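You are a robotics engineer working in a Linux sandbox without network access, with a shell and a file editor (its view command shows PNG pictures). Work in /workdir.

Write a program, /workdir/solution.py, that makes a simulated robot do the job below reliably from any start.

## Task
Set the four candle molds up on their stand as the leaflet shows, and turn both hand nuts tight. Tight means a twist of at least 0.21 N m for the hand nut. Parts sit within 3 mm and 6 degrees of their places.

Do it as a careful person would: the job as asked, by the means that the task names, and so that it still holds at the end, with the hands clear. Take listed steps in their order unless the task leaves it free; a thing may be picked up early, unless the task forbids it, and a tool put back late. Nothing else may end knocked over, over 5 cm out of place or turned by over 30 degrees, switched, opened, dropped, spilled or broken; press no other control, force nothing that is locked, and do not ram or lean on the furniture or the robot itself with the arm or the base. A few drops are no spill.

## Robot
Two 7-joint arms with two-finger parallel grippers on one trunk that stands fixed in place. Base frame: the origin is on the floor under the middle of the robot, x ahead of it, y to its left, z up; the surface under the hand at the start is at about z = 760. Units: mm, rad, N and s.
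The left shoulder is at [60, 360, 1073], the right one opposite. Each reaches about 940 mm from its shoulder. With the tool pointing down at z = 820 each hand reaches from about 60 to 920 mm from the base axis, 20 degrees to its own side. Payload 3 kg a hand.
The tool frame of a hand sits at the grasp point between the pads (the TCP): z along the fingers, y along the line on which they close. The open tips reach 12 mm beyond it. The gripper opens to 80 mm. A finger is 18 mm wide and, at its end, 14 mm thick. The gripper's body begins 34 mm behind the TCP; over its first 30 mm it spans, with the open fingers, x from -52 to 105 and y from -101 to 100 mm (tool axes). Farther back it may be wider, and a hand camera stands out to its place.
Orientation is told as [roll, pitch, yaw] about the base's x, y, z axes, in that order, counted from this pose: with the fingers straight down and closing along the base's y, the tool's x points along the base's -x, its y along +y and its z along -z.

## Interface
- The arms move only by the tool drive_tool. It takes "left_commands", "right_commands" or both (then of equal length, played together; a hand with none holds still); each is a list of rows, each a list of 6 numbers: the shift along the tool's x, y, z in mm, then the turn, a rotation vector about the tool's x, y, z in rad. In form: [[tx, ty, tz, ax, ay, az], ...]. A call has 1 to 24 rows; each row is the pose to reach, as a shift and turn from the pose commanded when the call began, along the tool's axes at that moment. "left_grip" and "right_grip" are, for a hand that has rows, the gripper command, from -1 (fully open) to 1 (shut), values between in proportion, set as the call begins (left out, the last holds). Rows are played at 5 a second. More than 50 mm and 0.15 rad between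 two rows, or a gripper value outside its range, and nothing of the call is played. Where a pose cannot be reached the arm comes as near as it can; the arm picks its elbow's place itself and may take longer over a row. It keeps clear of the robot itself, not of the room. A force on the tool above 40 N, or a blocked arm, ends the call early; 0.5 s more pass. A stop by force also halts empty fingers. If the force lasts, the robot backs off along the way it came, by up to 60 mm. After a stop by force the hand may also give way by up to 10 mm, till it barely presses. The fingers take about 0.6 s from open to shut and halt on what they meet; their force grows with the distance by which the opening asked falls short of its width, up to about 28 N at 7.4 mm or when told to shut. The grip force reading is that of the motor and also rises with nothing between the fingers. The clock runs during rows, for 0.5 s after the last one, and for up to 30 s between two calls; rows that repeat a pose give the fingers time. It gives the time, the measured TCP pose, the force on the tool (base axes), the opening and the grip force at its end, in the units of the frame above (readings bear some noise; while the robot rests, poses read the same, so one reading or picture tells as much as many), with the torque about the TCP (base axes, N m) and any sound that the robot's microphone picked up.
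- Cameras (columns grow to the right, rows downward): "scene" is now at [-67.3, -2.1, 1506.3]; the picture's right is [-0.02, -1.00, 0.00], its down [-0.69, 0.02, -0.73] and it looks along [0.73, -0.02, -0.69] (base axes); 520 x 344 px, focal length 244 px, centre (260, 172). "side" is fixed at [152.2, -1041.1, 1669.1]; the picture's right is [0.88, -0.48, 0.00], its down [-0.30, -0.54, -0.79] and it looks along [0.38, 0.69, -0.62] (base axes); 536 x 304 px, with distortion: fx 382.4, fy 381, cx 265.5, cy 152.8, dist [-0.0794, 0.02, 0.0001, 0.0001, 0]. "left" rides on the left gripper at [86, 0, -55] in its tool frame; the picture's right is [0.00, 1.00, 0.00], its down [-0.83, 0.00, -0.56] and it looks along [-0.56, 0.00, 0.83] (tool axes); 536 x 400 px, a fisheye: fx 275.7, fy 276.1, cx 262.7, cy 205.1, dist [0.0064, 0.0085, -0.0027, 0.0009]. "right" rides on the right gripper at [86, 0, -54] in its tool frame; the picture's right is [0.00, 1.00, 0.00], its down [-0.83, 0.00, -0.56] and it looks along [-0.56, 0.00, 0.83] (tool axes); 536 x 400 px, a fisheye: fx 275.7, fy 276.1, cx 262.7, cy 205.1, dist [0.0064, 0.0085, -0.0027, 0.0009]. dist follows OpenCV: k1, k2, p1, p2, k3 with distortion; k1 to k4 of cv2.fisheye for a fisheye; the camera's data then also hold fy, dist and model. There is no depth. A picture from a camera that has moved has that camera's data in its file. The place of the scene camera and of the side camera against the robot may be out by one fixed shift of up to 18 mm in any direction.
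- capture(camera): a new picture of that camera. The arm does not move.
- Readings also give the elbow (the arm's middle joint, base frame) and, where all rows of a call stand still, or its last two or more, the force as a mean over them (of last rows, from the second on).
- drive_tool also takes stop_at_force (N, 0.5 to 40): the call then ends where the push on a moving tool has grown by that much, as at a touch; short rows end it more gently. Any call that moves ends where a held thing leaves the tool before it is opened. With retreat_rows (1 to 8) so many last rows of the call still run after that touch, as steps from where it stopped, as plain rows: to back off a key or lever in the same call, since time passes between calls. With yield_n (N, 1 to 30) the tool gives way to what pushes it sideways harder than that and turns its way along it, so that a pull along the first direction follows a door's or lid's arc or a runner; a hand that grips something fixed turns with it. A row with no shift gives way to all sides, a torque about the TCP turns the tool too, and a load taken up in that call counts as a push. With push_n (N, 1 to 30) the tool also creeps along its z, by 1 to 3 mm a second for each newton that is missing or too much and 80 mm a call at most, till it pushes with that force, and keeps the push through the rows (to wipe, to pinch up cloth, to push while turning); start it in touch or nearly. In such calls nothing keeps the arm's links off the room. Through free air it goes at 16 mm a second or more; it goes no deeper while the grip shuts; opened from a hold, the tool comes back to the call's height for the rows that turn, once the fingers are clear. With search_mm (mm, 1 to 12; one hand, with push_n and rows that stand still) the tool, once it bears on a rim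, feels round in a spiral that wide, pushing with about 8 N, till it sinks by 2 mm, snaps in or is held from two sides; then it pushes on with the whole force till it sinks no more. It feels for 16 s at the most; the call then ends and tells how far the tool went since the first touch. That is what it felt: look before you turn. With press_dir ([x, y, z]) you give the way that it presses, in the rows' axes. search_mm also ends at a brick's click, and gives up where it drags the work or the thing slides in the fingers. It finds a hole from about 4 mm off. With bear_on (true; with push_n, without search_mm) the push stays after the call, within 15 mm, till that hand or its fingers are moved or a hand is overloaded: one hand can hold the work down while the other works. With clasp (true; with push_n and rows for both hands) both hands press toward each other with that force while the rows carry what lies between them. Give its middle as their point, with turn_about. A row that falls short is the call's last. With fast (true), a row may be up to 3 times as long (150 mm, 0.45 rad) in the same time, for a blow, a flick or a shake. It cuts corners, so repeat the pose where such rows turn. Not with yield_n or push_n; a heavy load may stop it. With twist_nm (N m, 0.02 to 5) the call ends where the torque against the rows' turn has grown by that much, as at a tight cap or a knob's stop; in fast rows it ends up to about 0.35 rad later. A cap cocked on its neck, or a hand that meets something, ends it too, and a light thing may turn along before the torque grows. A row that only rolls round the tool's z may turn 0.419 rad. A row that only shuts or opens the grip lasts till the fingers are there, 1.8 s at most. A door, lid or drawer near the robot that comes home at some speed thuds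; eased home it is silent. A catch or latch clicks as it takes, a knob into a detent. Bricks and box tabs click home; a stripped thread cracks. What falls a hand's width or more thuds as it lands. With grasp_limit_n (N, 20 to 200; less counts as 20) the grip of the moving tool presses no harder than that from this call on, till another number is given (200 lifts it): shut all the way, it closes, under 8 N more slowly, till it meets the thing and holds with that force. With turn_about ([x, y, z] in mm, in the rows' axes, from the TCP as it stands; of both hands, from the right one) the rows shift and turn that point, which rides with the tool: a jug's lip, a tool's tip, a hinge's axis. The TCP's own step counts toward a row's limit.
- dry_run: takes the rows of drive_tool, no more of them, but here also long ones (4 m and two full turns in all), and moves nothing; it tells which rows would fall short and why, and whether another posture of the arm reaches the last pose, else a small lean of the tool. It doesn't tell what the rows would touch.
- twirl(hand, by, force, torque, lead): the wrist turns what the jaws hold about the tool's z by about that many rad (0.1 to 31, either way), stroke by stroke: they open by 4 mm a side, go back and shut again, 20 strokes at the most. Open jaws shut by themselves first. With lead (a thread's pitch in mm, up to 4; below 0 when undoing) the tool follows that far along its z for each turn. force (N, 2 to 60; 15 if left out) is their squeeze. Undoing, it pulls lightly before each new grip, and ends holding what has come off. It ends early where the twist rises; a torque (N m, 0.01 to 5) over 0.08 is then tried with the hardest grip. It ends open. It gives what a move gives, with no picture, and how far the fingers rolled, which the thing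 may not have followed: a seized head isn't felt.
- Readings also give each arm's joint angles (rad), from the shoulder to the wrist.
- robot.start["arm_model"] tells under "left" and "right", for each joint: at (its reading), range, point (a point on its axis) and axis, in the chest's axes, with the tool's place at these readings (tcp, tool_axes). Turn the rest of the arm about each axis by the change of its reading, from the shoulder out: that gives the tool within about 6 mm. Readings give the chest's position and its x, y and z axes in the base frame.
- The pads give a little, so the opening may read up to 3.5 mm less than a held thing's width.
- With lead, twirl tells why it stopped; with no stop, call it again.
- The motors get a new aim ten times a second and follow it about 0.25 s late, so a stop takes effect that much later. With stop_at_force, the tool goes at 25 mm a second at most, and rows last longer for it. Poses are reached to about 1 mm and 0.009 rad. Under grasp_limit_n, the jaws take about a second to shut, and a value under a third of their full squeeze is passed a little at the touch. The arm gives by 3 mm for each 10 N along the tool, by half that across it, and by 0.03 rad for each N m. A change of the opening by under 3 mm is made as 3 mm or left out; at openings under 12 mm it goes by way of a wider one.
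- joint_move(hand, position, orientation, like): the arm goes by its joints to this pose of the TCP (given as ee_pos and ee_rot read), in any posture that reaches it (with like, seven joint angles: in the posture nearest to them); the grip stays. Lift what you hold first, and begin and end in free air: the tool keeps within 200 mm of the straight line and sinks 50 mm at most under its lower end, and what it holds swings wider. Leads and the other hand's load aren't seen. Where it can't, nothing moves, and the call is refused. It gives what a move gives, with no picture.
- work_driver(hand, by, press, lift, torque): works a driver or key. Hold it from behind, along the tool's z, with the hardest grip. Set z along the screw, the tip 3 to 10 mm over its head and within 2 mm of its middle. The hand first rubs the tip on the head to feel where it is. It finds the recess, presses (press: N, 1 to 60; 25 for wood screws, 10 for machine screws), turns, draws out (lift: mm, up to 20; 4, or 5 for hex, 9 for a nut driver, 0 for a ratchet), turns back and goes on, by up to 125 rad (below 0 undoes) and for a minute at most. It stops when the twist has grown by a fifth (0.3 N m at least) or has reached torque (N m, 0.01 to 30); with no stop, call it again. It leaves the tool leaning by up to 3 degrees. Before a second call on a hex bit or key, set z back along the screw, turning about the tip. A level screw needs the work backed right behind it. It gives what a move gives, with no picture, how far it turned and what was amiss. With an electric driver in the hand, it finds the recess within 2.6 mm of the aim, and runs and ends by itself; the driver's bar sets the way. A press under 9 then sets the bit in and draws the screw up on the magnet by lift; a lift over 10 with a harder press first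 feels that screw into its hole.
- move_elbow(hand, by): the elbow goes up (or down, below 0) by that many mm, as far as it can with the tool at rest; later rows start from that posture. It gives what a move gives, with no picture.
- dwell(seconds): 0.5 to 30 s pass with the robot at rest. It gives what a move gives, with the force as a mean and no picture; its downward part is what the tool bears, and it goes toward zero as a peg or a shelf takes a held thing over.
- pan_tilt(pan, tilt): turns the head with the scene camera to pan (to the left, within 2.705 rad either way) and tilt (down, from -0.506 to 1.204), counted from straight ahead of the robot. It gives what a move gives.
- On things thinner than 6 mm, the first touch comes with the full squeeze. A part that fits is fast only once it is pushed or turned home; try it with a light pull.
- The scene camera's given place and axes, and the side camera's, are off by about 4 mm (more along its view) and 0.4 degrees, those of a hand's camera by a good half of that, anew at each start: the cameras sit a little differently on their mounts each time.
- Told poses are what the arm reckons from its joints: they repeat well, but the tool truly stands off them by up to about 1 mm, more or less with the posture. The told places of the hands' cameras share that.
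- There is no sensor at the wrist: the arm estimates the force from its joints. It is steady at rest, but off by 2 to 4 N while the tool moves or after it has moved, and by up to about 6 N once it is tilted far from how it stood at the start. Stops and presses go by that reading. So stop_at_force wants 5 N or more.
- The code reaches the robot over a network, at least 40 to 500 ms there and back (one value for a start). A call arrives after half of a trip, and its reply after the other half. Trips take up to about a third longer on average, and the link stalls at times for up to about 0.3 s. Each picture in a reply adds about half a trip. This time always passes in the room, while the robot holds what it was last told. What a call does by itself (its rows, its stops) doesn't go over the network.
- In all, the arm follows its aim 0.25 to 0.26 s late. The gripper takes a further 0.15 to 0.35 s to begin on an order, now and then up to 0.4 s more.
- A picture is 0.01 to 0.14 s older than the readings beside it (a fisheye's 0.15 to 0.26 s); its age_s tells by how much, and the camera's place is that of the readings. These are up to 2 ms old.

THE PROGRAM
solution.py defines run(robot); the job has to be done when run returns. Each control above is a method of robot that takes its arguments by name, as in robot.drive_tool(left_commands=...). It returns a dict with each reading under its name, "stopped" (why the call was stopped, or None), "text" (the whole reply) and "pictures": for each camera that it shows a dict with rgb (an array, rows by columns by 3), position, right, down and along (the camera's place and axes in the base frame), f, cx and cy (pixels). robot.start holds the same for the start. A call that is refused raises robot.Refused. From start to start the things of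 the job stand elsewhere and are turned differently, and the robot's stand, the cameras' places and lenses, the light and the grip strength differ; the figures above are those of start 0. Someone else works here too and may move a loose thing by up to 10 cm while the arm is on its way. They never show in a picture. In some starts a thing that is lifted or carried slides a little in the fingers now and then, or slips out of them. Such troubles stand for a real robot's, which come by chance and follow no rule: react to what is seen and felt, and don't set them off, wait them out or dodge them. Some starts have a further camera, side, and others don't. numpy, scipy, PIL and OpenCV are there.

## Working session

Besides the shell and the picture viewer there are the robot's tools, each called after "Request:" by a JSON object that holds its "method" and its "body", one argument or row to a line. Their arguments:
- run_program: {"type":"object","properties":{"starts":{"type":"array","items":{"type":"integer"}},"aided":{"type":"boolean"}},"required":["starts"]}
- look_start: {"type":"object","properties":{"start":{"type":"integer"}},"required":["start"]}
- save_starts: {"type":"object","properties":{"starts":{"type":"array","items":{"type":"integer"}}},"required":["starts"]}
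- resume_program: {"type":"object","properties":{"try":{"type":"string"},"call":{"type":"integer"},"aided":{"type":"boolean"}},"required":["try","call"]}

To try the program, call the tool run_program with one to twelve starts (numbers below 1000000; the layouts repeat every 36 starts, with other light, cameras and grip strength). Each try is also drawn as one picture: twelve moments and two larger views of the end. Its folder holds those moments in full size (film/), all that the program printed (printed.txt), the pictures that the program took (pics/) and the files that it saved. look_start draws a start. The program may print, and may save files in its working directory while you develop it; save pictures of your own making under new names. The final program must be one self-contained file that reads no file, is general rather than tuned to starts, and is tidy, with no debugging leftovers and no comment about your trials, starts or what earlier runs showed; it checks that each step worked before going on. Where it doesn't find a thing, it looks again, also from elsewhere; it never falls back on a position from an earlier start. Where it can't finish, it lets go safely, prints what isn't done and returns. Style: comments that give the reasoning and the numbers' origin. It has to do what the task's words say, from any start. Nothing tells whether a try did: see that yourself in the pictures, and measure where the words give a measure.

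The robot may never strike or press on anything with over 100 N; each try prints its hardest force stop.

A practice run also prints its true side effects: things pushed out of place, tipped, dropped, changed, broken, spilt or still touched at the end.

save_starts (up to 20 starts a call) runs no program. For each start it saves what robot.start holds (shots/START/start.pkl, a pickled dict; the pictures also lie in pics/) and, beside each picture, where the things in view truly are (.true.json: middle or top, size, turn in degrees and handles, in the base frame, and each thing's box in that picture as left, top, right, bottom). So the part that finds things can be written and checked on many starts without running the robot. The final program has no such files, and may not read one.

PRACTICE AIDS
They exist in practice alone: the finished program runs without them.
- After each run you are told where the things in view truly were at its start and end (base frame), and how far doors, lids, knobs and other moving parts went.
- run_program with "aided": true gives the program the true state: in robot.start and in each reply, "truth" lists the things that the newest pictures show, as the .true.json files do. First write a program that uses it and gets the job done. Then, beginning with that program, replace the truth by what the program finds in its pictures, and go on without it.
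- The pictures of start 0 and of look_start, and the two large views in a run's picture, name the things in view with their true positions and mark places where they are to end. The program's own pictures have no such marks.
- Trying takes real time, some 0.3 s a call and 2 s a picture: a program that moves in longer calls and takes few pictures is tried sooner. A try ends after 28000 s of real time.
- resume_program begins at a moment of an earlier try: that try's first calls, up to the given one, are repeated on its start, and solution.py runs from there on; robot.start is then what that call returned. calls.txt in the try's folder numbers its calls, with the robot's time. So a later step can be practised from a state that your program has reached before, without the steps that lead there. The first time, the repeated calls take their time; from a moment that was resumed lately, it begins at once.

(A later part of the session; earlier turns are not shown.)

Request:
{"method": "run_program", "body": {
  "starts": [107,78,91,76,77,80,90,92,93,97,98,100],
  "aided": true
}}

```text
start 107: the program ran to its end; ended at 927 s after 427 calls; force stops 0; side effects: none; picture: runs/019_start107/film.png
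truly, at the start (base frame, mm): mold plug middle [738.0, 6.0, 784.0], turned -78.0 degrees; wick pin middle [860.0, -423.0, 837.0], turned -90.0 degrees; mold tube middle [745.0, 195.0, 778.0], turned 179.0 degrees; mold plug middle [780.0, 76.0, 784.0], turned -165.0 degrees; wick pin middle [858.0, -478.0, 837.0], turned -90.0 degrees; mold tube middle [874.0, 28.0, 812.0], turned 45.0 degrees; mold plug middle [578.0, -57.0, 784.0], turned -153.0 degrees; wick pin middle [812.0, -423.0, 837.0], turned -90.0 degrees; mold tube middle [869.0, 86.0, 812.0], turned -7.0 degrees; mold plug middle [567.0, 73.0, 781.0], turned -128.0 degrees; wick pin middle [811.0, -478.0, 837.0], turned -90.0 degrees; mold tube middle [811.0, 137.0, 812.0], turned 176.0 degrees; clamp bar middle [670.0, -210.0, 789.0], turned -90.0 degrees; hand nut middle [637.0, -449.0, 780.0], turned 39.0 degrees; hand nut middle [661.0, -552.0, 780.0], turned -151.0 degrees; teal t-shirt middle [691.0, 439.0, 791.0], its own corners (two of the hem, then the upper outer ends) [[659.0, 428.0, 769.0], [685.0, 422.0, 761.0], [749.0, 353.0, 761.0], [664.0, 539.0, 762.0]], the middle of its top edge [734.0, 456.0, 762.0], 21% lying open
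truly, at the end (base frame, mm): mold plug middle [800.0, -241.0, 804.0], turned 174.0 degrees; wick pin middle [800.0, -112.0, 857.0], turned -110.0 degrees; mold tube middle [745.0, 195.0, 778.0], turned 179.0 degrees; mold plug middle [800.0, -306.0, 804.0], turned 125.0 degrees; wick pin middle [798.0, -306.0, 857.0], turned -151.0 degrees; mold tube middle [801.0, -306.0, 846.0], turned -85.0 degrees; mold plug middle [800.0, -178.0, 804.0], turned -173.0 degrees; wick pin middle [800.0, -180.0, 857.0], turned -70.0 degrees; mold tube middle [801.0, -178.0, 846.0], turned 53.0 degrees; mold plug middle [800.0, -114.0, 804.0], turned 95.0 degrees; wick pin middle [802.0, -241.0, 857.0], turned -70.0 degrees; mold tube middle [801.0, -241.0, 846.0], turned 155.0 degrees; clamp bar middle [670.0, -210.0, 789.0], turned -90.0 degrees; hand nut middle [637.0, -449.0, 780.0], turned 39.0 degrees; hand nut middle [661.0, -552.0, 780.0], turned -151.0 degrees; teal t-shirt middle [691.0, 439.0, 791.0], its own corners (two of the hem, then the upper outer ends) [[659.0, 428.0, 769.0], [685.0, 422.0, 761.0], [749.0, 353.0, 761.0], [664.0, 539.0, 762.0]], the middle of its top edge [734.0, 456.0, 762.0], 21% lying open
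Looking again: the left arm did not get to its goal: stopped in row 23 (left hand): the arm was blocked; the commanded pose is now the measured one
Looking again: the left arm did not get to its goal: stopped in row 23 (left hand): the arm was blocked (forearm on something outside); the commanded pose is now the measured one
Looking again: the left arm did not get to its goal: stopped in row 22 (left hand): the arm was blocked (forearm on something outside); the commanded pose is now the measured one
Looking again: the left arm did not get to its goal: stopped in row 21 (left hand): the arm was blocked; the commanded pose is now the measured one
Looking again: the left arm did not get to its goal: stopped in row 20 (left hand): the arm was blocked (forearm on something outside); the commanded pose is now the measured one
Not done: 1 tube(s) not in place, 1 bar(s) not in place, 2 nut(s) not in place, the nuts not tight

start 78: the program ran to its end; ended at 744 s after 270 calls; force stops 0; side effects: none; picture: runs/019_start78/film.png
truly, at the start (base frame, mm): mold plug middle [724.0, 196.0, 784.0], turned 113.0 degrees; wick pin middle [860.0, -373.0, 837.0], turned -90.0 degrees; mold tube middle [848.0, 199.0, 812.0], turned 18.0 degrees; mold plug middle [728.0, 76.0, 784.0], turned 141.0 degrees; wick pin middle [858.0, -428.0, 837.0], turned -90.0 degrees; mold tube middle [851.0, 139.0, 812.0], turned -10.0 degrees; mold plug middle [580.0, -35.0, 784.0], turned -112.0 degrees; wick pin middle [812.0, -373.0, 837.0], turned -90.0 degrees; mold tube middle [827.0, 63.0, 812.0], turned -149.0 degrees; mold plug middle [621.0, 95.0, 784.0], turned -22.0 degrees; wick pin middle [811.0, -428.0, 837.0], turned -90.0 degrees; mold tube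 middle [795.0, 130.0, 812.0], turned -90.0 degrees; clamp bar middle [670.0, -160.0, 789.0], turned -90.0 degrees; hand nut middle [740.0, -357.0, 780.0], turned -47.0 degrees; hand nut middle [650.0, -542.0, 775.0], turned 174.0 degrees; blue project board middle [740.0, -160.0, 780.0], turned -90.0 degrees
truly, at the end (base frame, mm): mold plug middle [801.0, -256.0, 804.0], turned 33.0 degrees; wick pin middle [862.0, -373.0, 837.0], turned -90.0 degrees; mold tube middle [848.0, 199.0, 812.0], turned 18.0 degrees; mold plug middle [800.0, -128.0, 804.0], turned 175.0 degrees; wick pin middle [858.0, -428.0, 837.0], turned -90.0 degrees; mold tube middle [851.0, 139.0, 812.0], turned -10.0 degrees; mold plug middle [580.0, -35.0, 784.0], turned -112.0 degrees; wick pin middle [812.0, -373.0, 837.0], turned -90.0 degrees; mold tube middle [827.0, 63.0, 812.0], turned -149.0 degrees; mold plug middle [801.0, -191.0, 805.0], turned -43.0 degrees; wick pin middle [812.0, -428.0, 837.0], turned -90.0 degrees; mold tube middle [795.0, 130.0, 812.0], turned -90.0 degrees; clamp bar middle [670.0, -160.0, 789.0], turned -90.0 degrees; hand nut middle [740.0, -357.0, 780.0], turned -47.0 degrees; hand nut middle [650.0, -542.0, 775.0], turned 174.0 degrees; teal t-shirt middle [691.0, 489.0, 791.0], its own corners (two of the hem, then the upper outer ends) [[659.0, 478.0, 769.0], [685.0, 471.0, 761.0], [749.0, 403.0, 761.0], [664.0, 589.0, 762.0]], the middle of its top edge [735.0, 506.0, 762.0], 21% lying open
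Looking again: a plug is not where it was seen
Looking again: a plug is not where it was seen
Looking again: a plug is not where it was seen
Looking again: a plug is not where it was seen
Looking again: a plug is not where it was seen
Not done: 1 plug(s) not in place, 4 pin(s) not in place, 4 tube(s) not in place, 1 bar(s) not in place, 2 nut(s) not in place, the nuts not tight

start 91: the program ran to its end; ended at 1380 s after 495 calls; force stops 0; side effects: none; picture: runs/019_start91/film.png
truly, at the start (base frame, mm): mold plug middle [741.0, 202.0, 784.0], turned -146.0 degrees; wick pin middle [860.0, -373.0, 837.0], turned -90.0 degrees; mold tube middle [865.0, 55.0, 812.0], turned -90.0 degrees; mold plug middle [725.0, 111.0, 784.0], turned -113.0 degrees; wick pin middle [858.0, -428.0, 837.0], turned -90.0 degrees; mold tube middle [851.0, 199.0, 812.0], turned -138.0 degrees; mold plug middle [657.0, 125.0, 784.0], turned -103.0 degrees; wick pin middle [812.0, -373.0, 837.0], turned -90.0 degrees; mold tube middle [795.0, 55.0, 812.0], turned -90.0 degrees; mold plug middle [636.0, 215.0, 780.0], turned -32.0 degrees; wick pin middle [811.0, -428.0, 837.0], turned -90.0 degrees; mold tube middle [795.0, 130.0, 812.0], turned -90.0 degrees; clamp bar middle [670.0, -160.0, 789.0], turned -90.0 degrees; hand nut middle [738.0, -358.0, 780.0], turned 20.0 degrees; hand nut middle [657.0, -540.0, 775.0], turned 177.0 degrees; blue project board middle [740.0, -160.0, 780.0], turned -90.0 degrees
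truly, at the end (base frame, mm): mold plug middle [799.0, -256.0, 804.0], turned 145.0 degrees; wick pin middle [795.0, -67.0, 857.0], turned -88.0 degrees; mold tube middle [796.0, -65.0, 846.0], turned 30.0 degrees; mold plug middle [798.0, -128.0, 804.0], turned 177.0 degrees; wick pin middle [798.0, -131.0, 857.0], turned -98.0 degrees; mold tube middle [800.0, -257.0, 846.0], turned -97.0 degrees; mold plug middle [799.0, -192.0, 804.0], turned -172.0 degrees; wick pin middle [800.0, -194.0, 857.0], turned -68.0 degrees; mold tube middle [798.0, -128.0, 846.0], turned -89.0 degrees; mold plug middle [795.0, -65.0, 804.0], turned -118.0 degrees; wick pin middle [799.0, -254.0, 857.0], turned -59.0 degrees; mold tube middle [799.0, -192.0, 846.0], turned -119.0 degrees; clamp bar middle [796.0, -160.0, 891.0], turned -89.0 degrees; hand nut middle [799.0, -300.0, 904.0], turned 59.0 degrees; hand nut middle [795.0, -20.0, 904.0], turned -118.0 degrees; teal t-shirt middle [691.0, 489.0, 791.0], its own corners (two of the hem, then the upper outer ends) [[659.0, 478.0, 769.0], [685.0, 471.0, 761.0], [749.0, 403.0, 761.0], [664.0, 589.0, 762.0]], the middle of its top edge [735.0, 506.0, 762.0], 21% lying open
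truly, parts that move: top right desk drawer slides from 0 (shut) to 297 (open) mm: 0 at the start, 0 to 0 on the way, 0 at the end
Looking again: no plug was found that a hand can take to the stand
Looking again: a nut is not where it was seen
Done.

start 76: the program ran to its end; ended at 1264 s after 460 calls; force stops 0; side effects: none; picture: runs/019_start76/film.png
truly, at the start (base frame, mm): mold plug middle [750.0, 66.0, 784.0], turned -117.0 degrees; wick pin middle [860.0, -373.0, 837.0], turned -90.0 degrees; mold tube middle [817.0, 61.0, 812.0], turned 120.0 degrees; mold plug middle [785.0, 197.0, 784.0], turned -96.0 degrees; wick pin middle [858.0, -428.0, 837.0], turned -90.0 degrees; mold tube middle [859.0, 199.0, 812.0], turned -35.0 degrees; mold plug middle [565.0, -83.0, 780.0], turned 167.0 degrees; wick pin middle [812.0, -373.0, 837.0], turned -90.0 degrees; mold tube middle [707.0, 194.0, 812.0], turned -145.0 degrees; mold plug middle [628.0, 170.0, 784.0], turned 78.0 degrees; wick pin middle [811.0, -428.0, 837.0], turned -90.0 degrees; mold tube middle [877.0, 40.0, 812.0], turned 0.0 degrees; clamp bar middle [670.0, -160.0, 789.0], turned -90.0 degrees; hand nut middle [631.0, -391.0, 780.0], turned -35.0 degrees; hand nut middle [712.0, -502.0, 780.0], turned 47.0 degrees; teal t-shirt middle [691.0, 489.0, 791.0], its own corners (two of the hem, then the upper outer ends) [[659.0, 478.0, 769.0], [685.0, 472.0, 761.0], [749.0, 403.0, 761.0], [664.0, 589.0, 762.0]], the middle of its top edge [734.0, 506.0, 762.0], 21% lying open
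truly, at the end (base frame, mm): mold plug middle [798.0, -255.0, 804.0], turned 172.0 degrees; wick pin middle [802.0, -66.0, 857.0], turned -94.0 degrees; mold tube middle [799.0, -191.0, 846.0], turned 140.0 degrees; mold plug middle [800.0, -64.0, 804.0], turned -166.0 degrees; wick pin middle [800.0, -129.0, 857.0], turned -102.0 degrees; mold tube middle [798.0, -255.0, 846.0], turned -164.0 degrees; mold plug middle [799.0, -128.0, 804.0], turned 47.0 degrees; wick pin middle [800.0, -194.0, 857.0], turned -71.0 degrees; mold tube middle [799.0, -128.0, 846.0], turned 125.0 degrees; mold plug middle [799.0, -192.0, 804.0], turned 55.0 degrees; wick pin middle [798.0, -253.0, 857.0], turned -59.0 degrees; mold tube middle [800.0, -64.0, 846.0], turned 91.0 degrees; clamp bar middle [798.0, -160.0, 891.0], turned -90.0 degrees; hand nut middle [798.0, -300.0, 904.0], turned -146.0 degrees; hand nut middle [799.0, -20.0, 905.0], turned -68.0 degrees; teal t-shirt middle [691.0, 489.0, 791.0], its own corners (two of the hem, then the upper outer ends) [[659.0, 478.0, 769.0], [685.0, 472.0, 761.0], [749.0, 403.0, 761.0], [664.0, 589.0, 762.0]], the middle of its top edge [734.0, 506.0, 762.0], 21% lying open
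Looking again: a plug is not where it was seen
Done.

start 77: the program ran to its end; ended at 1182 s after 435 calls; force stops 0; side effects: none; picture: runs/019_start77/film.png
truly, at the start (base frame, mm): mold plug middle [708.0, 72.0, 784.0], turned 178.0 degrees; wick pin middle [860.0, -373.0, 837.0], turned -90.0 degrees; mold tube middle [865.0, 55.0, 812.0], turned -90.0 degrees; mold plug middle [800.0, 115.0, 784.0], turned 90.0 degrees; wick pin middle [858.0, -428.0, 837.0], turned -90.0 degrees; mold tube middle [862.0, 194.0, 812.0], turned -174.0 degrees; mold plug middle [620.0, 38.0, 784.0], turned 34.0 degrees; wick pin middle [812.0, -373.0, 837.0], turned -90.0 degrees; mold tube middle [702.0, 147.0, 812.0], turned 120.0 degrees; mold plug middle [566.0, 179.0, 781.0], turned 74.0 degrees; wick pin middle [811.0, -428.0, 837.0], turned -90.0 degrees; mold tube middle [803.0, 190.0, 812.0], turned -145.0 degrees; clamp bar middle [670.0, -160.0, 789.0], turned -90.0 degrees; hand nut middle [740.0, -385.0, 780.0], turned -90.0 degrees; hand nut middle [650.0, -509.0, 780.0], turned -86.0 degrees; blue project board middle [740.0, -160.0, 780.0], turned -90.0 degrees
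truly, at the end (base frame, mm): mold plug middle [800.0, -127.0, 804.0], turned 179.0 degrees; wick pin middle [800.0, -66.0, 857.0], turned -103.0 degrees; mold tube middle [800.0, -63.0, 846.0], turned -39.0 degrees; mold plug middle [799.0, -63.0, 804.0], turned 127.0 degrees; wick pin middle [800.0, -125.0, 857.0], turned -100.0 degrees; mold tube middle [800.0, -192.0, 846.0], turned -95.0 degrees; mold plug middle [800.0, -191.0, 804.0], turned 14.0 degrees; wick pin middle [799.0, -189.0, 857.0], turned -70.0 degrees; mold tube middle [800.0, -127.0, 846.0], turned 121.0 degrees; mold plug middle [800.0, -255.0, 804.0], turned -138.0 degrees; wick pin middle [800.0, -253.0, 857.0], turned -60.0 degrees; mold tube middle [800.0, -255.0, 846.0], turned -39.0 degrees; clamp bar middle [799.0, -160.0, 891.0], turned -90.0 degrees; hand nut middle [798.0, -20.0, 904.0], turned 117.0 degrees; hand nut middle [799.0, -300.0, 904.0], turned -169.0 degrees; teal t-shirt middle [691.0, 489.0, 791.0], its own corners (two of the hem, then the upper outer ends) [[659.0, 478.0, 769.0], [685.0, 471.0, 761.0], [749.0, 403.0, 761.0], [664.0, 589.0, 762.0]], the middle of its top edge [735.0, 506.0, 762.0], 21% lying open
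truly, parts that move: top right desk drawer slides from 0 (shut) to 297 (open) mm: 0 at the start, 0 to 0 on the way, 0 at the end
Done.

start 80: the program ran to its end; ended at 1324 s after 481 calls; force stops 0; side effects: none; picture: runs/019_start80/film.png
truly, at the start (base frame, mm): mold plug middle [720.0, 55.0, 784.0], turned -90.0 degrees; wick pin middle [860.0, -373.0, 837.0], turned -90.0 degrees; mold tube middle [799.0, 49.0, 812.0], turned 167.0 degrees; mold plug middle [720.0, 130.0, 784.0], turned -90.0 degrees; wick pin middle [858.0, -428.0, 837.0], turned -90.0 degrees; mold tube middle [821.0, 185.0, 812.0], turned 2.0 degrees; mold plug middle [592.0, 98.0, 784.0], turned -13.0 degrees; wick pin middle [812.0, -373.0, 837.0], turned -90.0 degrees; mold tube middle [691.0, 185.0, 812.0], turned 102.0 degrees; mold plug middle [889.0, 193.0, 784.0], turned -177.0 degrees; wick pin middle [811.0, -428.0, 837.0], turned -90.0 degrees; mold tube middle [795.0, 130.0, 812.0], turned -90.0 degrees; clamp bar middle [670.0, -160.0, 789.0], turned -90.0 degrees; hand nut middle [651.0, -375.0, 780.0], turned 150.0 degrees; hand nut middle [682.0, -495.0, 780.0], turned -83.0 degrees; blue project board middle [740.0, -160.0, 780.0], turned -90.0 degrees
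truly, at the end (base frame, mm): mold plug middle [799.0, -255.0, 804.0], turned -131.0 degrees; wick pin middle [798.0, -66.0, 857.0], turned -91.0 degrees; mold tube middle [799.0, -64.0, 846.0], turned -113.0 degrees; mold plug middle [798.0, -64.0, 804.0], turned -94.0 degrees; wick pin middle [799.0, -126.0, 857.0], turned -81.0 degrees; mold tube middle [799.0, -192.0, 846.0], turned 79.0 degrees; mold plug middle [799.0, -128.0, 804.0], turned -45.0 degrees; wick pin middle [800.0, -190.0, 857.0], turned -72.0 degrees; mold tube middle [799.0, -128.0, 846.0], turned 20.0 degrees; mold plug middle [799.0, -192.0, 804.0], turned 45.0 degrees; wick pin middle [799.0, -253.0, 857.0], turned -59.0 degrees; mold tube middle [798.0, -256.0, 846.0], turned 50.0 degrees; clamp bar middle [798.0, -160.0, 891.0], turned -90.0 degrees; hand nut middle [798.0, -300.0, 904.0], turned 85.0 degrees; hand nut middle [798.0, -20.0, 905.0], turned -166.0 degrees; teal t-shirt middle [691.0, 489.0, 791.0], its own corners (two of the hem, then the upper outer ends) [[659.0, 478.0, 769.0], [685.0, 471.0, 761.0], [749.0, 403.0, 761.0], [664.0, 589.0, 762.0]], the middle of its top edge [735.0, 506.0, 762.0], 21% lying open
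Looking again: a plug is not where it was seen
Looking again: the left arm did not get to its goal: stopped in row 14 (left hand): the held thing left the tool; the commanded pose is now the measured one
Done.

start 90: the program ran to its end; ended at 1549 s after 551 calls; force stops 0; side effects: none; picture: runs/019_start90/film.png
truly, at the start (base frame, mm): mold plug middle [860.0, 99.0, 784.0], turned -178.0 degrees; wick pin middle [860.0, -373.0, 837.0], turned -90.0 degrees; mold tube middle [825.0, 195.0, 812.0], turned -130.0 degrees; mold plug middle [720.0, 130.0, 784.0], turned -90.0 degrees; wick pin middle [858.0, -428.0, 837.0], turned -90.0 degrees; mold tube middle [741.0, 194.0, 812.0], turned 8.0 degrees; mold plug middle [564.0, 72.0, 780.0], turned 3.0 degrees; wick pin middle [812.0, -373.0, 837.0], turned -90.0 degrees; mold tube middle [819.0, 38.0, 812.0], turned 155.0 degrees; mold plug middle [567.0, 182.0, 781.0], turned 161.0 degrees; wick pin middle [811.0, -428.0, 837.0], turned -90.0 degrees; mold tube middle [795.0, 130.0, 812.0], turned -90.0 degrees; clamp bar middle [670.0, -160.0, 789.0], turned -90.0 degrees; hand nut middle [627.0, -355.0, 780.0], turned 100.0 degrees; hand nut middle [663.0, -515.0, 780.0], turned 68.0 degrees; teal t-shirt middle [691.0, 489.0, 791.0], its own corners (two of the hem, then the upper outer ends) [[659.0, 478.0, 769.0], [685.0, 471.0, 761.0], [749.0, 403.0, 761.0], [664.0, 589.0, 762.0]], the middle of its top edge [735.0, 506.0, 762.0], 21% lying open
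truly, at the end (base frame, mm): mold plug middle [793.0, -64.0, 804.0], turned -89.0 degrees; wick pin middle [793.0, -66.0, 857.0], turned -83.0 degrees; mold tube middle [797.0, -256.0, 846.0], turned 17.0 degrees; mold plug middle [795.0, -127.0, 804.0], turned -178.0 degrees; wick pin middle [795.0, -129.0, 857.0], turned -100.0 degrees; mold tube middle [796.0, -192.0, 846.0], turned -122.0 degrees; mold plug middle [796.0, -192.0, 804.0], turned -115.0 degrees; wick pin middle [797.0, -194.0, 857.0], turned -67.0 degrees; mold tube middle [793.0, -63.0, 846.0], turned -12.0 degrees; mold plug middle [798.0, -257.0, 804.0], turned -43.0 degrees; wick pin middle [798.0, -254.0, 857.0], turned -58.0 degrees; mold tube middle [795.0, -127.0, 846.0], turned -109.0 degrees; clamp bar middle [795.0, -161.0, 891.0], turned -88.0 degrees; hand nut middle [798.0, -300.0, 904.0], turned 117.0 degrees; hand nut middle [790.0, -20.0, 904.0], turned -114.0 degrees; teal t-shirt middle [691.0, 489.0, 791.0], its own corners (two of the hem, then the upper outer ends) [[659.0, 478.0, 769.0], [685.0, 471.0, 761.0], [749.0, 403.0, 761.0], [664.0, 589.0, 762.0]], the middle of its top edge [735.0, 506.0, 762.0], 21% lying open
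truly, parts that move: top right desk drawer slides from 0 (shut) to 297 (open) mm: 0 at the start, 0 to 0 on the way, 0 at the end
Trying again: the plug does not go into its place
Trying again: the tube does not go into its place
Looking again: the tube met something on its way over the pin
Done.

start 92: the program ran to its end; ended at 1633 s after 582 calls; force stops 0; side effects: none; picture: runs/019_start92/film.png
truly, at the start (base frame, mm): mold plug middle [876.0, 148.0, 784.0], turned 176.0 degrees; wick pin middle [860.0, -373.0, 837.0], turned -90.0 degrees; mold tube middle [865.0, 55.0, 812.0], turned -90.0 degrees; mold plug middle [740.0, 171.0, 784.0], turned 87.0 degrees; wick pin middle [858.0, -428.0, 837.0], turned -90.0 degrees; mold tube middle [809.0, 189.0, 812.0], turned 91.0 degrees; mold plug middle [566.0, -77.0, 781.0], turned 104.0 degrees; wick pin middle [812.0, -373.0, 837.0], turned -90.0 degrees; mold tube middle [743.0, 54.0, 812.0], turned 80.0 degrees; mold plug middle [676.0, 175.0, 784.0], turned 178.0 degrees; wick pin middle [811.0, -428.0, 837.0], turned -90.0 degrees; mold tube middle [795.0, 130.0, 812.0], turned -90.0 degrees; clamp bar middle [670.0, -160.0, 789.0], turned -90.0 degrees; hand nut middle [597.0, -421.0, 780.0], turned -128.0 degrees; hand nut middle [672.0, -512.0, 780.0], turned -153.0 degrees; blue project board middle [740.0, -160.0, 780.0], turned -90.0 degrees
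truly, at the end (base frame, mm): mold plug middle [800.0, -257.0, 804.0], turned -155.0 degrees; wick pin middle [798.0, -67.0, 857.0], turned -97.0 degrees; mold tube middle [798.0, -64.0, 846.0], turned -39.0 degrees; mold plug middle [798.0, -65.0, 804.0], turned 137.0 degrees; wick pin middle [798.0, -130.0, 857.0], turned -102.0 degrees; mold tube middle [799.0, -127.0, 846.0], turned 92.0 degrees; mold plug middle [799.0, -192.0, 804.0], turned -13.0 degrees; wick pin middle [799.0, -194.0, 857.0], turned -74.0 degrees; mold tube middle [799.0, -192.0, 846.0], turned 50.0 degrees; mold plug middle [798.0, -127.0, 804.0], turned 88.0 degrees; wick pin middle [800.0, -255.0, 857.0], turned -59.0 degrees; mold tube middle [801.0, -257.0, 846.0], turned -4.0 degrees; clamp bar middle [797.0, -160.0, 891.0], turned -89.0 degrees; hand nut middle [799.0, -300.0, 904.0], turned 158.0 degrees; hand nut middle [796.0, -20.0, 904.0], turned 30.0 degrees; teal t-shirt middle [691.0, 489.0, 791.0], its own corners (two of the hem, then the upper outer ends) [[659.0, 478.0, 769.0], [685.0, 471.0, 761.0], [749.0, 403.0, 761.0], [664.0, 589.0, 762.0]], the middle of its top edge [735.0, 506.0, 762.0], 21% lying open
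truly, parts that move: top right desk drawer slides from 0 (shut) to 297 (open) mm: 0 at the start, 0 to 0 on the way, 0 at the end
Looking again: the plug is not in the fingers (opening 0.0)
Looking again: a plug is not where it was seen
Looking again: a plug is not where it was seen
Looking again: the right arm did not get to its goal: stopped in row 5 (right hand): the held thing left the tool; the commanded pose is now the measured one
Done.

start 93: the program ran to its end; ended at 447 s after 205 calls; force stops 0; side effects: none; picture: runs/019_start93/film.png
truly, at the start (base frame, mm): mold plug middle [698.0, 67.0, 784.0], turned 51.0 degrees; wick pin middle [860.0, -373.0, 837.0], turned -90.0 degrees; mold tube middle [865.0, 55.0, 812.0], turned -90.0 degrees; mold plug middle [720.0, 130.0, 784.0], turned -90.0 degrees; wick pin middle [858.0, -428.0, 837.0], turned -90.0 degrees; mold tube middle [870.0, 175.0, 812.0], turned -1.0 degrees; mold plug middle [609.0, 60.0, 784.0], turned -23.0 degrees; wick pin middle [812.0, -373.0, 837.0], turned -90.0 degrees; mold tube middle [769.0, 39.0, 812.0], turned 7.0 degrees; mold plug middle [732.0, 214.0, 781.0], turned -166.0 degrees; wick pin middle [811.0, -428.0, 837.0], turned -90.0 degrees; mold tube middle [804.0, 174.0, 812.0], turned -37.0 degrees; clamp bar middle [670.0, -160.0, 789.0], turned -90.0 degrees; hand nut middle [672.0, -387.0, 780.0], turned -118.0 degrees; hand nut middle [642.0, -498.0, 780.0], turned 126.0 degrees; blue project board middle [740.0, -160.0, 780.0], turned -90.0 degrees
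truly, at the end (base frame, mm): mold plug middle [801.0, -256.0, 805.0], turned -11.0 degrees; wick pin middle [862.0, -373.0, 837.0], turned -90.0 degrees; mold tube middle [865.0, 55.0, 812.0], turned -90.0 degrees; mold plug middle [800.0, -128.0, 804.0], turned -150.0 degrees; wick pin middle [858.0, -428.0, 837.0], turned -90.0 degrees; mold tube middle [870.0, 175.0, 812.0], turned -1.0 degrees; mold plug middle [800.0, -191.0, 805.0], turned -45.0 degrees; wick pin middle [812.0, -373.0, 837.0], turned -90.0 degrees; mold tube middle [769.0, 39.0, 812.0], turned 7.0 degrees; mold plug middle [732.0, 214.0, 781.0], turned -167.0 degrees; wick pin middle [812.0, -428.0, 837.0], turned -90.0 degrees; mold tube middle [804.0, 174.0, 812.0], turned -37.0 degrees; clamp bar middle [670.0, -160.0, 789.0], turned -90.0 degrees; hand nut middle [672.0, -387.0, 780.0], turned -118.0 degrees; hand nut middle [642.0, -498.0, 780.0], turned 126.0 degrees; teal t-shirt middle [691.0, 489.0, 791.0], its own corners (two of the hem, then the upper outer ends) [[659.0, 478.0, 769.0], [685.0, 471.0, 761.0], [749.0, 403.0, 761.0], [664.0, 589.0, 762.0]], the middle of its top edge [735.0, 506.0, 762.0], 21% lying open
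Looking again: no plug was found that a hand can take to the stand
Looking again: no plug was found that a hand can take to the stand
Looking again: a plug is not where it was seen
Looking again: no plug was found that a hand can take to the stand
Looking again: a plug is not where it was seen
Not done: 1 plug(s) not in place, 4 pin(s) not in place, 4 tube(s) not in place, 1 bar(s) not in place, 2 nut(s) not in place, the nuts not tight

start 97: the program ran to its end; ended at 485 s after 197 calls; force stops 0; side effects: none; picture: runs/019_start97/film.png
truly, at the start (base frame, mm): mold plug middle [720.0, 155.0, 784.0], turned -90.0 degrees; wick pin middle [860.0, -273.0, 837.0], turned -90.0 degrees; mold tube middle [877.0, 218.0, 812.0], turned 79.0 degrees; mold plug middle [720.0, 230.0, 784.0], turned -90.0 degrees; wick pin middle [858.0, -328.0, 837.0], turned -90.0 degrees; mold tube middle [783.0, 194.0, 812.0], turned -24.0 degrees; mold plug middle [650.0, 193.0, 784.0], turned -105.0 degrees; wick pin middle [812.0, -273.0, 837.0], turned -90.0 degrees; mold tube middle [707.0, 303.0, 812.0], turned 67.0 degrees; mold plug middle [565.0, 230.0, 780.0], turned 172.0 degrees; wick pin middle [811.0, -328.0, 837.0], turned -90.0 degrees; mold tube middle [800.0, 266.0, 812.0], turned -175.0 degrees; clamp bar middle [670.0, -60.0, 789.0], turned -90.0 degrees; hand nut middle [733.0, -255.0, 780.0], turned -47.0 degrees; hand nut middle [703.0, -383.0, 780.0], turned 72.0 degrees; blue project board middle [740.0, -60.0, 780.0], turned -90.0 degrees
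truly, at the end (base frame, mm): mold plug middle [800.0, -29.0, 805.0], turned -110.0 degrees; wick pin middle [862.0, -273.0, 837.0], turned -90.0 degrees; mold tube middle [877.0, 218.0, 812.0], turned 79.0 degrees; mold plug middle [800.0, -155.0, 804.0], turned 180.0 degrees; wick pin middle [858.0, -328.0, 837.0], turned -90.0 degrees; mold tube middle [783.0, 194.0, 812.0], turned -24.0 degrees; mold plug middle [800.0, -92.0, 804.0], turned -155.0 degrees; wick pin middle [812.0, -273.0, 837.0], turned -90.0 degrees; mold tube middle [707.0, 303.0, 812.0], turned 67.0 degrees; mold plug middle [565.0, 230.0, 780.0], turned 172.0 degrees; wick pin middle [812.0, -328.0, 837.0], turned -90.0 degrees; mold tube middle [800.0, 266.0, 812.0], turned -175.0 degrees; clamp bar middle [670.0, -60.0, 789.0], turned -90.0 degrees; hand nut middle [733.0, -255.0, 780.0], turned -47.0 degrees; hand nut middle [703.0, -383.0, 780.0], turned 72.0 degrees; teal t-shirt middle [691.0, 589.0, 791.0], its own corners (two of the hem, then the upper outer ends) [[659.0, 578.0, 769.0], [685.0, 571.0, 761.0], [749.0, 503.0, 761.0], [664.0, 689.0, 762.0]], the middle of its top edge [735.0, 606.0, 762.0], 21% lying open
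Looking again: a plug is not where it was seen
Looking again: no plug was found that a hand can take to the stand
Looking again: no plug was found that a hand can take to the stand
Looking again: no plug was found that a hand can take to the stand
Looking again: no plug was found that a hand can take to the stand
Not done: 1 plug(s) not in place, 4 pin(s) not in place, 4 tube(s) not in place, 1 bar(s) not in place, 2 nut(s) not in place, the nuts not tight

start 98: the program ran to its end; ended at 880 s after 427 calls; force stops 0; side effects: none; picture: runs/019_start98/film.png
truly, at the start (base frame, mm): mold plug middle [714.0, 121.0, 784.0], turned 96.0 degrees; wick pin middle [860.0, -373.0, 837.0], turned -90.0 degrees; mold tube middle [714.0, 187.0, 812.0], turned -150.0 degrees; mold plug middle [872.0, 120.0, 784.0], turned 41.0 degrees; wick pin middle [858.0, -428.0, 837.0], turned -90.0 degrees; mold tube middle [870.0, 181.0, 812.0], turned -7.0 degrees; mold plug middle [610.0, 182.0, 784.0], turned 49.0 degrees; wick pin middle [812.0, -373.0, 837.0], turned -90.0 degrees; mold tube middle [880.0, 40.0, 812.0], turned 11.0 degrees; mold plug middle [590.0, -45.0, 784.0], turned -108.0 degrees; wick pin middle [811.0, -428.0, 837.0], turned -90.0 degrees; mold tube middle [799.0, 194.0, 812.0], turned -47.0 degrees; clamp bar middle [670.0, -160.0, 789.0], turned -90.0 degrees; hand nut middle [624.0, -369.0, 780.0], turned -114.0 degrees; hand nut middle [712.0, -469.0, 780.0], turned -23.0 degrees; blue project board middle [740.0, -160.0, 780.0], turned -90.0 degrees
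truly, at the end (base frame, mm): mold plug middle [801.0, -127.0, 804.0], turned -4.0 degrees; wick pin middle [800.0, -62.0, 857.0], turned -89.0 degrees; mold tube middle [711.0, 59.0, 812.0], turned 25.0 degrees; mold plug middle [801.0, -65.0, 805.0], turned 133.0 degrees; wick pin middle [799.0, -128.0, 857.0], turned -101.0 degrees; mold tube middle [802.0, -127.0, 846.0], turned 74.0 degrees; mold plug middle [800.0, -257.0, 804.0], turned -52.0 degrees; wick pin middle [802.0, -192.0, 857.0], turned -73.0 degrees; mold tube middle [880.0, 40.0, 812.0], turned 11.0 degrees; mold plug middle [800.0, -192.0, 804.0], turned -88.0 degrees; wick pin middle [799.0, -259.0, 857.0], turned -51.0 degrees; mold tube middle [800.0, -257.0, 846.0], turned 64.0 degrees; clamp bar middle [670.0, -160.0, 789.0], turned -90.0 degrees; hand nut middle [624.0, -369.0, 780.0], turned -114.0 degrees; hand nut middle [712.0, -469.0, 780.0], turned -23.0 degrees; teal t-shirt middle [691.0, 489.0, 791.0], its own corners (two of the hem, then the upper outer ends) [[659.0, 478.0, 769.0], [685.0, 471.0, 761.0], [749.0, 403.0, 761.0], [664.0, 589.0, 762.0]], the middle of its top edge [735.0, 506.0, 762.0], 21% lying open
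Looking again: the left arm did not get to its goal: stopped in row 4 (left hand): the held thing left the tool; the commanded pose is now the measured one
Looking again: a plug is not where it was seen
Looking again: the tube is not in the fingers (opening 0.0)
Looking again: a tube is not where it was seen
Looking again: row 1 steps farther than a row can; nothing moved
Not done: 2 tube(s) not in place, 1 bar(s) not in place, 2 nut(s) not in place, the nuts not tight

start 100: the program ran to its end; ended at 764 s after 284 calls; force stops 0; side effects: none; picture: runs/019_start100/film.png
truly, at the start (base frame, mm): mold plug middle [730.0, 204.0, 784.0], turned 156.0 degrees; wick pin middle [860.0, -373.0, 837.0], turned -90.0 degrees; mold tube middle [741.0, 72.0, 812.0], turned 112.0 degrees; mold plug middle [720.0, 130.0, 784.0], turned -90.0 degrees; wick pin middle [858.0, -428.0, 837.0], turned -90.0 degrees; mold tube middle [857.0, 120.0, 812.0], turned -36.0 degrees; mold plug middle [586.0, -95.0, 784.0], turned -169.0 degrees; wick pin middle [812.0, -373.0, 837.0], turned -90.0 degrees; mold tube middle [862.0, 193.0, 812.0], turned 157.0 degrees; mold plug middle [592.0, 36.0, 784.0], turned -38.0 degrees; wick pin middle [811.0, -428.0, 837.0], turned -90.0 degrees; mold tube middle [833.0, 56.0, 812.0], turned 93.0 degrees; clamp bar middle [670.0, -160.0, 789.0], turned -90.0 degrees; hand nut middle [731.0, -358.0, 780.0], turned 118.0 degrees; hand nut middle [684.0, -535.0, 774.0], turned -171.0 degrees; teal t-shirt middle [691.0, 489.0, 791.0], its own corners (two of the hem, then the upper outer ends) [[659.0, 478.0, 769.0], [685.0, 471.0, 761.0], [749.0, 403.0, 761.0], [664.0, 589.0, 762.0]], the middle of its top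 edge [735.0, 506.0, 762.0], 21% lying open
truly, at the end (base frame, mm): mold plug middle [730.0, 204.0, 784.0], turned 156.0 degrees; wick pin middle [862.0, -373.0, 837.0], turned -90.0 degrees; mold tube middle [741.0, 72.0, 812.0], turned 112.0 degrees; mold plug middle [801.0, -256.0, 805.0], turned -131.0 degrees; wick pin middle [858.0, -428.0, 837.0], turned -90.0 degrees; mold tube middle [857.0, 120.0, 812.0], turned -36.0 degrees; mold plug middle [800.0, -127.0, 804.0], turned -149.0 degrees; wick pin middle [812.0, -373.0, 837.0], turned -90.0 degrees; mold tube middle [862.0, 193.0, 812.0], turned 157.0 degrees; mold plug middle [800.0, -192.0, 804.0], turned -54.0 degrees; wick pin middle [812.0, -428.0, 837.0], turned -90.0 degrees; mold tube middle [833.0, 56.0, 812.0], turned 93.0 degrees; clamp bar middle [670.0, -160.0, 789.0], turned -90.0 degrees; hand nut middle [731.0, -358.0, 780.0], turned 118.0 degrees; hand nut middle [684.0, -535.0, 774.0], turned -170.0 degrees; teal t-shirt middle [691.0, 489.0, 791.0], its own corners (two of the hem, then the upper outer ends) [[659.0, 478.0, 769.0], [685.0, 471.0, 761.0], [749.0, 403.0, 761.0], [664.0, 589.0, 762.0]], the middle of its top edge [735.0, 506.0, 762.0], 21% lying open
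Looking again: a plug is not where it was seen
Looking again: no plug was found that a hand can take to the stand
Looking again: no plug was found that a hand can take to the stand
Looking again: a plug is not where it was seen
Looking again: no plug was found that a hand can take to the stand
Not done: 1 plug(s) not in place, 4 pin(s) not in place, 4 tube(s) not in place, 1 bar(s) not in place, 2 nut(s) not in place, the nuts not tight
```

```bash
cd /workdir; for s in 78 93 97 100; do echo "== $s"; grep "MOVE\|PRINT\|SURVEY\|inspect\|FAIL\|SOUND\|STUCK" runs/019_start$s/log.txt | sed 's/pin([^)]*) //g; s/tube([^)]*) //g; s/bar([^)]*) //g; s/board \[[^]]*\] block \[[^]]*\]//; s/, .tube.*//' | cut -c1-170 | head -24; done
```

```text
== 78
[38 107s]  inspect nut [ 649.7 -541.1  774.9] 91 False 0.84/287
[38 107s] SURVEY  plug(801,-62,797|40) plug(727,75,785|0) plug(620,95,785|0) plug(723,195,786|0) nut(739,-355,781|0) nut(650,-540,775|90) missing {}
[38 107s] MOVE plug right [621.   95.  785.3] -> -32.0 cost 0.0 yaw 80->60 lean -0
[58 152s] MOVE plug right [727.9  76.  785.6] -> 32.0 cost 3.0 yaw 170->120 lean -15
[63 167s]   FAIL follow a plug is not where it was seen {'stand': '0.98/271', 'plug': '0.11/119'
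[63 167s] PRINT Looking again: a plug is not where it was seen
[101 276s]  inspect nut [ 649.8 -541.   775.2] 91 False 0.85/289
[101 276s] SURVEY  plug(801,-62,799|33) plug(712,18,786|0) plug(723,195,786|0) nut(739,-356,781|0) nut(650,-540,775|90) missing {}
[101 276s] MOVE plug right [713.   18.2 786.3] -> 32.0 cost 1.3 yaw 20->60 lean -0
[119 318s] MOVE plug right [723.9 195.7 786.3] -> -96.0 cost 10.4 yaw -150->130 lean -30
[137 355s] MOVE plug right [801.7 -62.4 799.2] -> 96.0 cost 74.2 yaw 40->50 lean 45
[142 370s]   FAIL follow a plug is not where it was seen {'stand': '0.95/128', 'plug': '0.40/88'
[142 370s] PRINT Looking again: a plug is not where it was seen
[179 475s]  inspect nut [ 649.8 -541.5  774.6] 90 False 0.81/288
[179 475s] SURVEY  plug(801,-61,797|40) nut(739,-356,781|0) nut(650,-540,776|90) missing {}
[179 475s] MOVE plug right [801.2 -61.9 797.4] -> [664.2 119.2 802.6] cost 79.0 yaw 47->60 lean 53
[184 492s]   FAIL follow a plug is not where it was seen {'stand': '0.98/354', 'plug': '0.37/84'
[184 492s] PRINT Looking again: a plug is not where it was seen
[221 598s]  inspect nut [ 650.  -541.1  775.4] 93 False 0.83/290
[221 598s] SURVEY  plug(801,-61,797|40) nut(739,-356,780|0) nut(649,-540,776|90) missing {}
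[221 598s] MOVE plug right [801.3 -61.7 797.3] -> [664.2 119.2 802.6] cost 74.5 yaw 48->60 lean 53
[226 615s]   FAIL follow a plug is not where it was seen {'stand': '0.99/354', 'plug': '0.43/84'
[226 615s] PRINT Looking again: a plug is not where it was seen
[263 721s]  inspect nut [ 649.9 -540.8  775.1] 90 False 0.82/290
== 93
[28 48s] SURVEY  plug(801,-62,798|40) plug(719,129,786|0) plug(697,66,786|0) plug(608,59,786|0) nut(641,-498,782|0) nut(671,-386,782|0) missing {}
[28 48s] MOVE plug right [608.9  59.9 786.2] -> -32.0 cost 2.0 yaw 80->60 lean -0
[46 102s] MOVE plug right [697.7  66.8 786.3] -> -96.0 cost 1.3 yaw 120->60 lean -7
[64 136s] MOVE plug right [719.7 129.6 786.3] -> 32.0 cost 4.0 yaw 180->120 lean -22
[81 168s] PRINT Looking again: no plug was found that a hand can take to the stand
[108 218s] SURVEY  plug(801,-63,798|39) nut(641,-497,782|0) nut(671,-386,782|0) missing {}
[108 218s] PRINT Looking again: no plug was found that a hand can take to the stand
[136 280s] SURVEY  plug(801,-62,798|39) nut(641,-498,781|0) nut(671,-386,782|0) missing {}
[136 280s] MOVE plug right [801.3 -62.5 798.1] -> [634.   58.7 803.5] cost 81.8 yaw 46->60 lean 53
[142 306s]   FAIL follow a plug is not where it was seen {'stand': '0.99/351', 'plug': '0.38/78'
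[142 306s] PRINT Looking again: a plug is not where it was seen
[169 353s] SURVEY  plug(801,-62,798|39) nut(641,-498,782|0) nut(671,-387,782|0) missing {}
[169 353s] PRINT Looking again: no plug was found that a hand can take to the stand
[197 415s] SURVEY  plug(801,-62,799|33) nut(641,-498,781|0) nut(671,-387,781|0) missing {}
[197 415s] MOVE plug right [801.4 -62.5 799.9] -> 96.0 cost 68.8 yaw 48->50 lean 45
[203 441s]   FAIL follow a plug is not where it was seen {'stand': '0.99/353', 'plug': '0.38/81'
[203 441s] PRINT Looking again: a plug is not where it was seen
[205 447s] PRINT Not done: 1 plug(s) not in place, 4 not in place, 4 not in place, 1 not in place, 2 nut(s) not in place, the nuts not tight
== 97
[28 54s] SURVEY  plug(800,37,797|38) plug(799,-94,798|40) plug(718,229,786|0) plug(718,154,786|0) nut(701,-383,781|0) nut(731,-255,782|0) missing {}
[28 54s] MOVE plug left [718.6 154.6 786.2] -> 32.0 cost 5.4 yaw -150->-170 lean -22
[45 110s] MOVE plug right [718.7 229.3 786.3] -> -96.0 cost 15.6 yaw -140->130 lean -38
[64 156s] MOVE plug right [799.2 -94.5 798.6] -> -32.0 cost 26.0 yaw 108->130 lean -38
[67 166s]   FAIL follow a plug is not where it was seen {'stand': '0.83/120', 'plug': '0.47/59'
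[67 166s] PRINT Looking again: a plug is not where it was seen
[94 220s] SURVEY  plug(800,37,797|38) plug(648,192,785|0) nut(701,-383,782|0) nut(731,-255,782|0) missing {}
[94 220s] MOVE plug right [648.7 192.6 786. ] -> -32.0 cost 3.9 yaw 180->130 lean -15
[112 271s] PRINT Looking again: no plug was found that a hand can take to the stand
[139 328s] SURVEY  plug(800,37,797|38) nut(701,-383,782|0) nut(731,-255,781|0) missing {}
[139 328s] PRINT Looking again: no plug was found that a hand can take to the stand
[167 399s] SURVEY  plug(800,37,797|38) nut(701,-383,782|0) nut(731,-255,781|0) missing {}
[167 399s] PRINT Looking again: no plug was found that a hand can take to the stand
[195 467s] SURVEY  plug(800,37,797|38) nut(701,-383,782|0) nut(731,-255,781|0) missing {}
[195 467s] PRINT Looking again: no plug was found that a hand can take to the stand
[197 485s] PRINT Not done: 1 plug(s) not in place, 4 not in place, 4 not in place, 1 not in place, 2 nut(s) not in place, the nuts not tight
== 100
[38 106s]  inspect nut [ 684.6 -534.5  775.4] 56 False 0.86/253
[38 106s] SURVEY  plug(801,-62,797|40) plug(719,128,785|0) plug(592,35,786|0) plug(586,-95,786|0) nut(731,-358,781|0) nut(684,-534,775|55) missing {}
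[38 106s] MOVE plug right [592.7  35.4 786.7] -> -32.0 cost 0.0 yaw 80->60 lean -0
[55 146s] MOVE plug right [586.5 -95.2 786.5] -> 32.0 cost 0.4 yaw 40->60 lean -0
[72 177s] MOVE plug right [719.9 128.9 785.6] -> -96.0 cost 8.2 yaw 160->120 lean -15
[90 212s] MOVE plug right [801.4 -62.8 797.7] -> [618.4 117.9 803.2] cost 80.9 yaw 47->50 lean 53
[95 225s]   FAIL follow a plug is not where it was seen {'stand': '0.94/157', 'plug': '0.45/80'
[95 225s] PRINT Looking again: a plug is not where it was seen
[132 328s]  inspect nut [ 684.3 -534.9  774.8] 55 False 0.84/253
[132 328s] SURVEY  plug(801,-63,797|40) nut(731,-358,781|0) nut(684,-534,775|54) missing {}
[132 328s] PRINT Looking again: no plug was found that a hand can take to the stand
[169 439s]  inspect nut [ 684.3 -534.9  774.9] 55 False 0.86/253
[169 439s] SURVEY  plug(801,-62,797|40) nut(731,-358,781|0) nut(685,-534,777|54) missing {}
[169 439s] PRINT Looking again: no plug was found that a hand can take to the stand
[204 541s]  inspect tube [856.1 119.8 815.6] 0 False 0.87/390
[213 565s]  inspect tube [832.6  55.6 813.4] 0 False 0.90/393
[223 591s]  inspect nut [ 685.4 -534.9  776.3] 55 False 0.78/253
[223 591s] SURVEY  plug(801,-62,799|40) nut(732,-357,783|0) nut(685,-534,777|54) missing {}
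[223 591s] MOVE plug right [801.9 -62.  799.7] -> [618.4 117.9 803.2] cost 81.6 yaw 47->50 lean 53
[228 607s]   FAIL follow a plug is not where it was seen {'stand': '0.92/363', 'plug': '0.39/82'
[228 607s] PRINT Looking again: a plug is not where it was seen
[263 703s]  inspect tube [832.6  55.2 813.3] 0 False 0.88/394
[272 727s]  inspect tube [856.1 119.6 815.4] 0 False 0.86/389
[282 753s]  inspect nut [ 685.3 -534.9  776.4] 55 False 0.86/253
```

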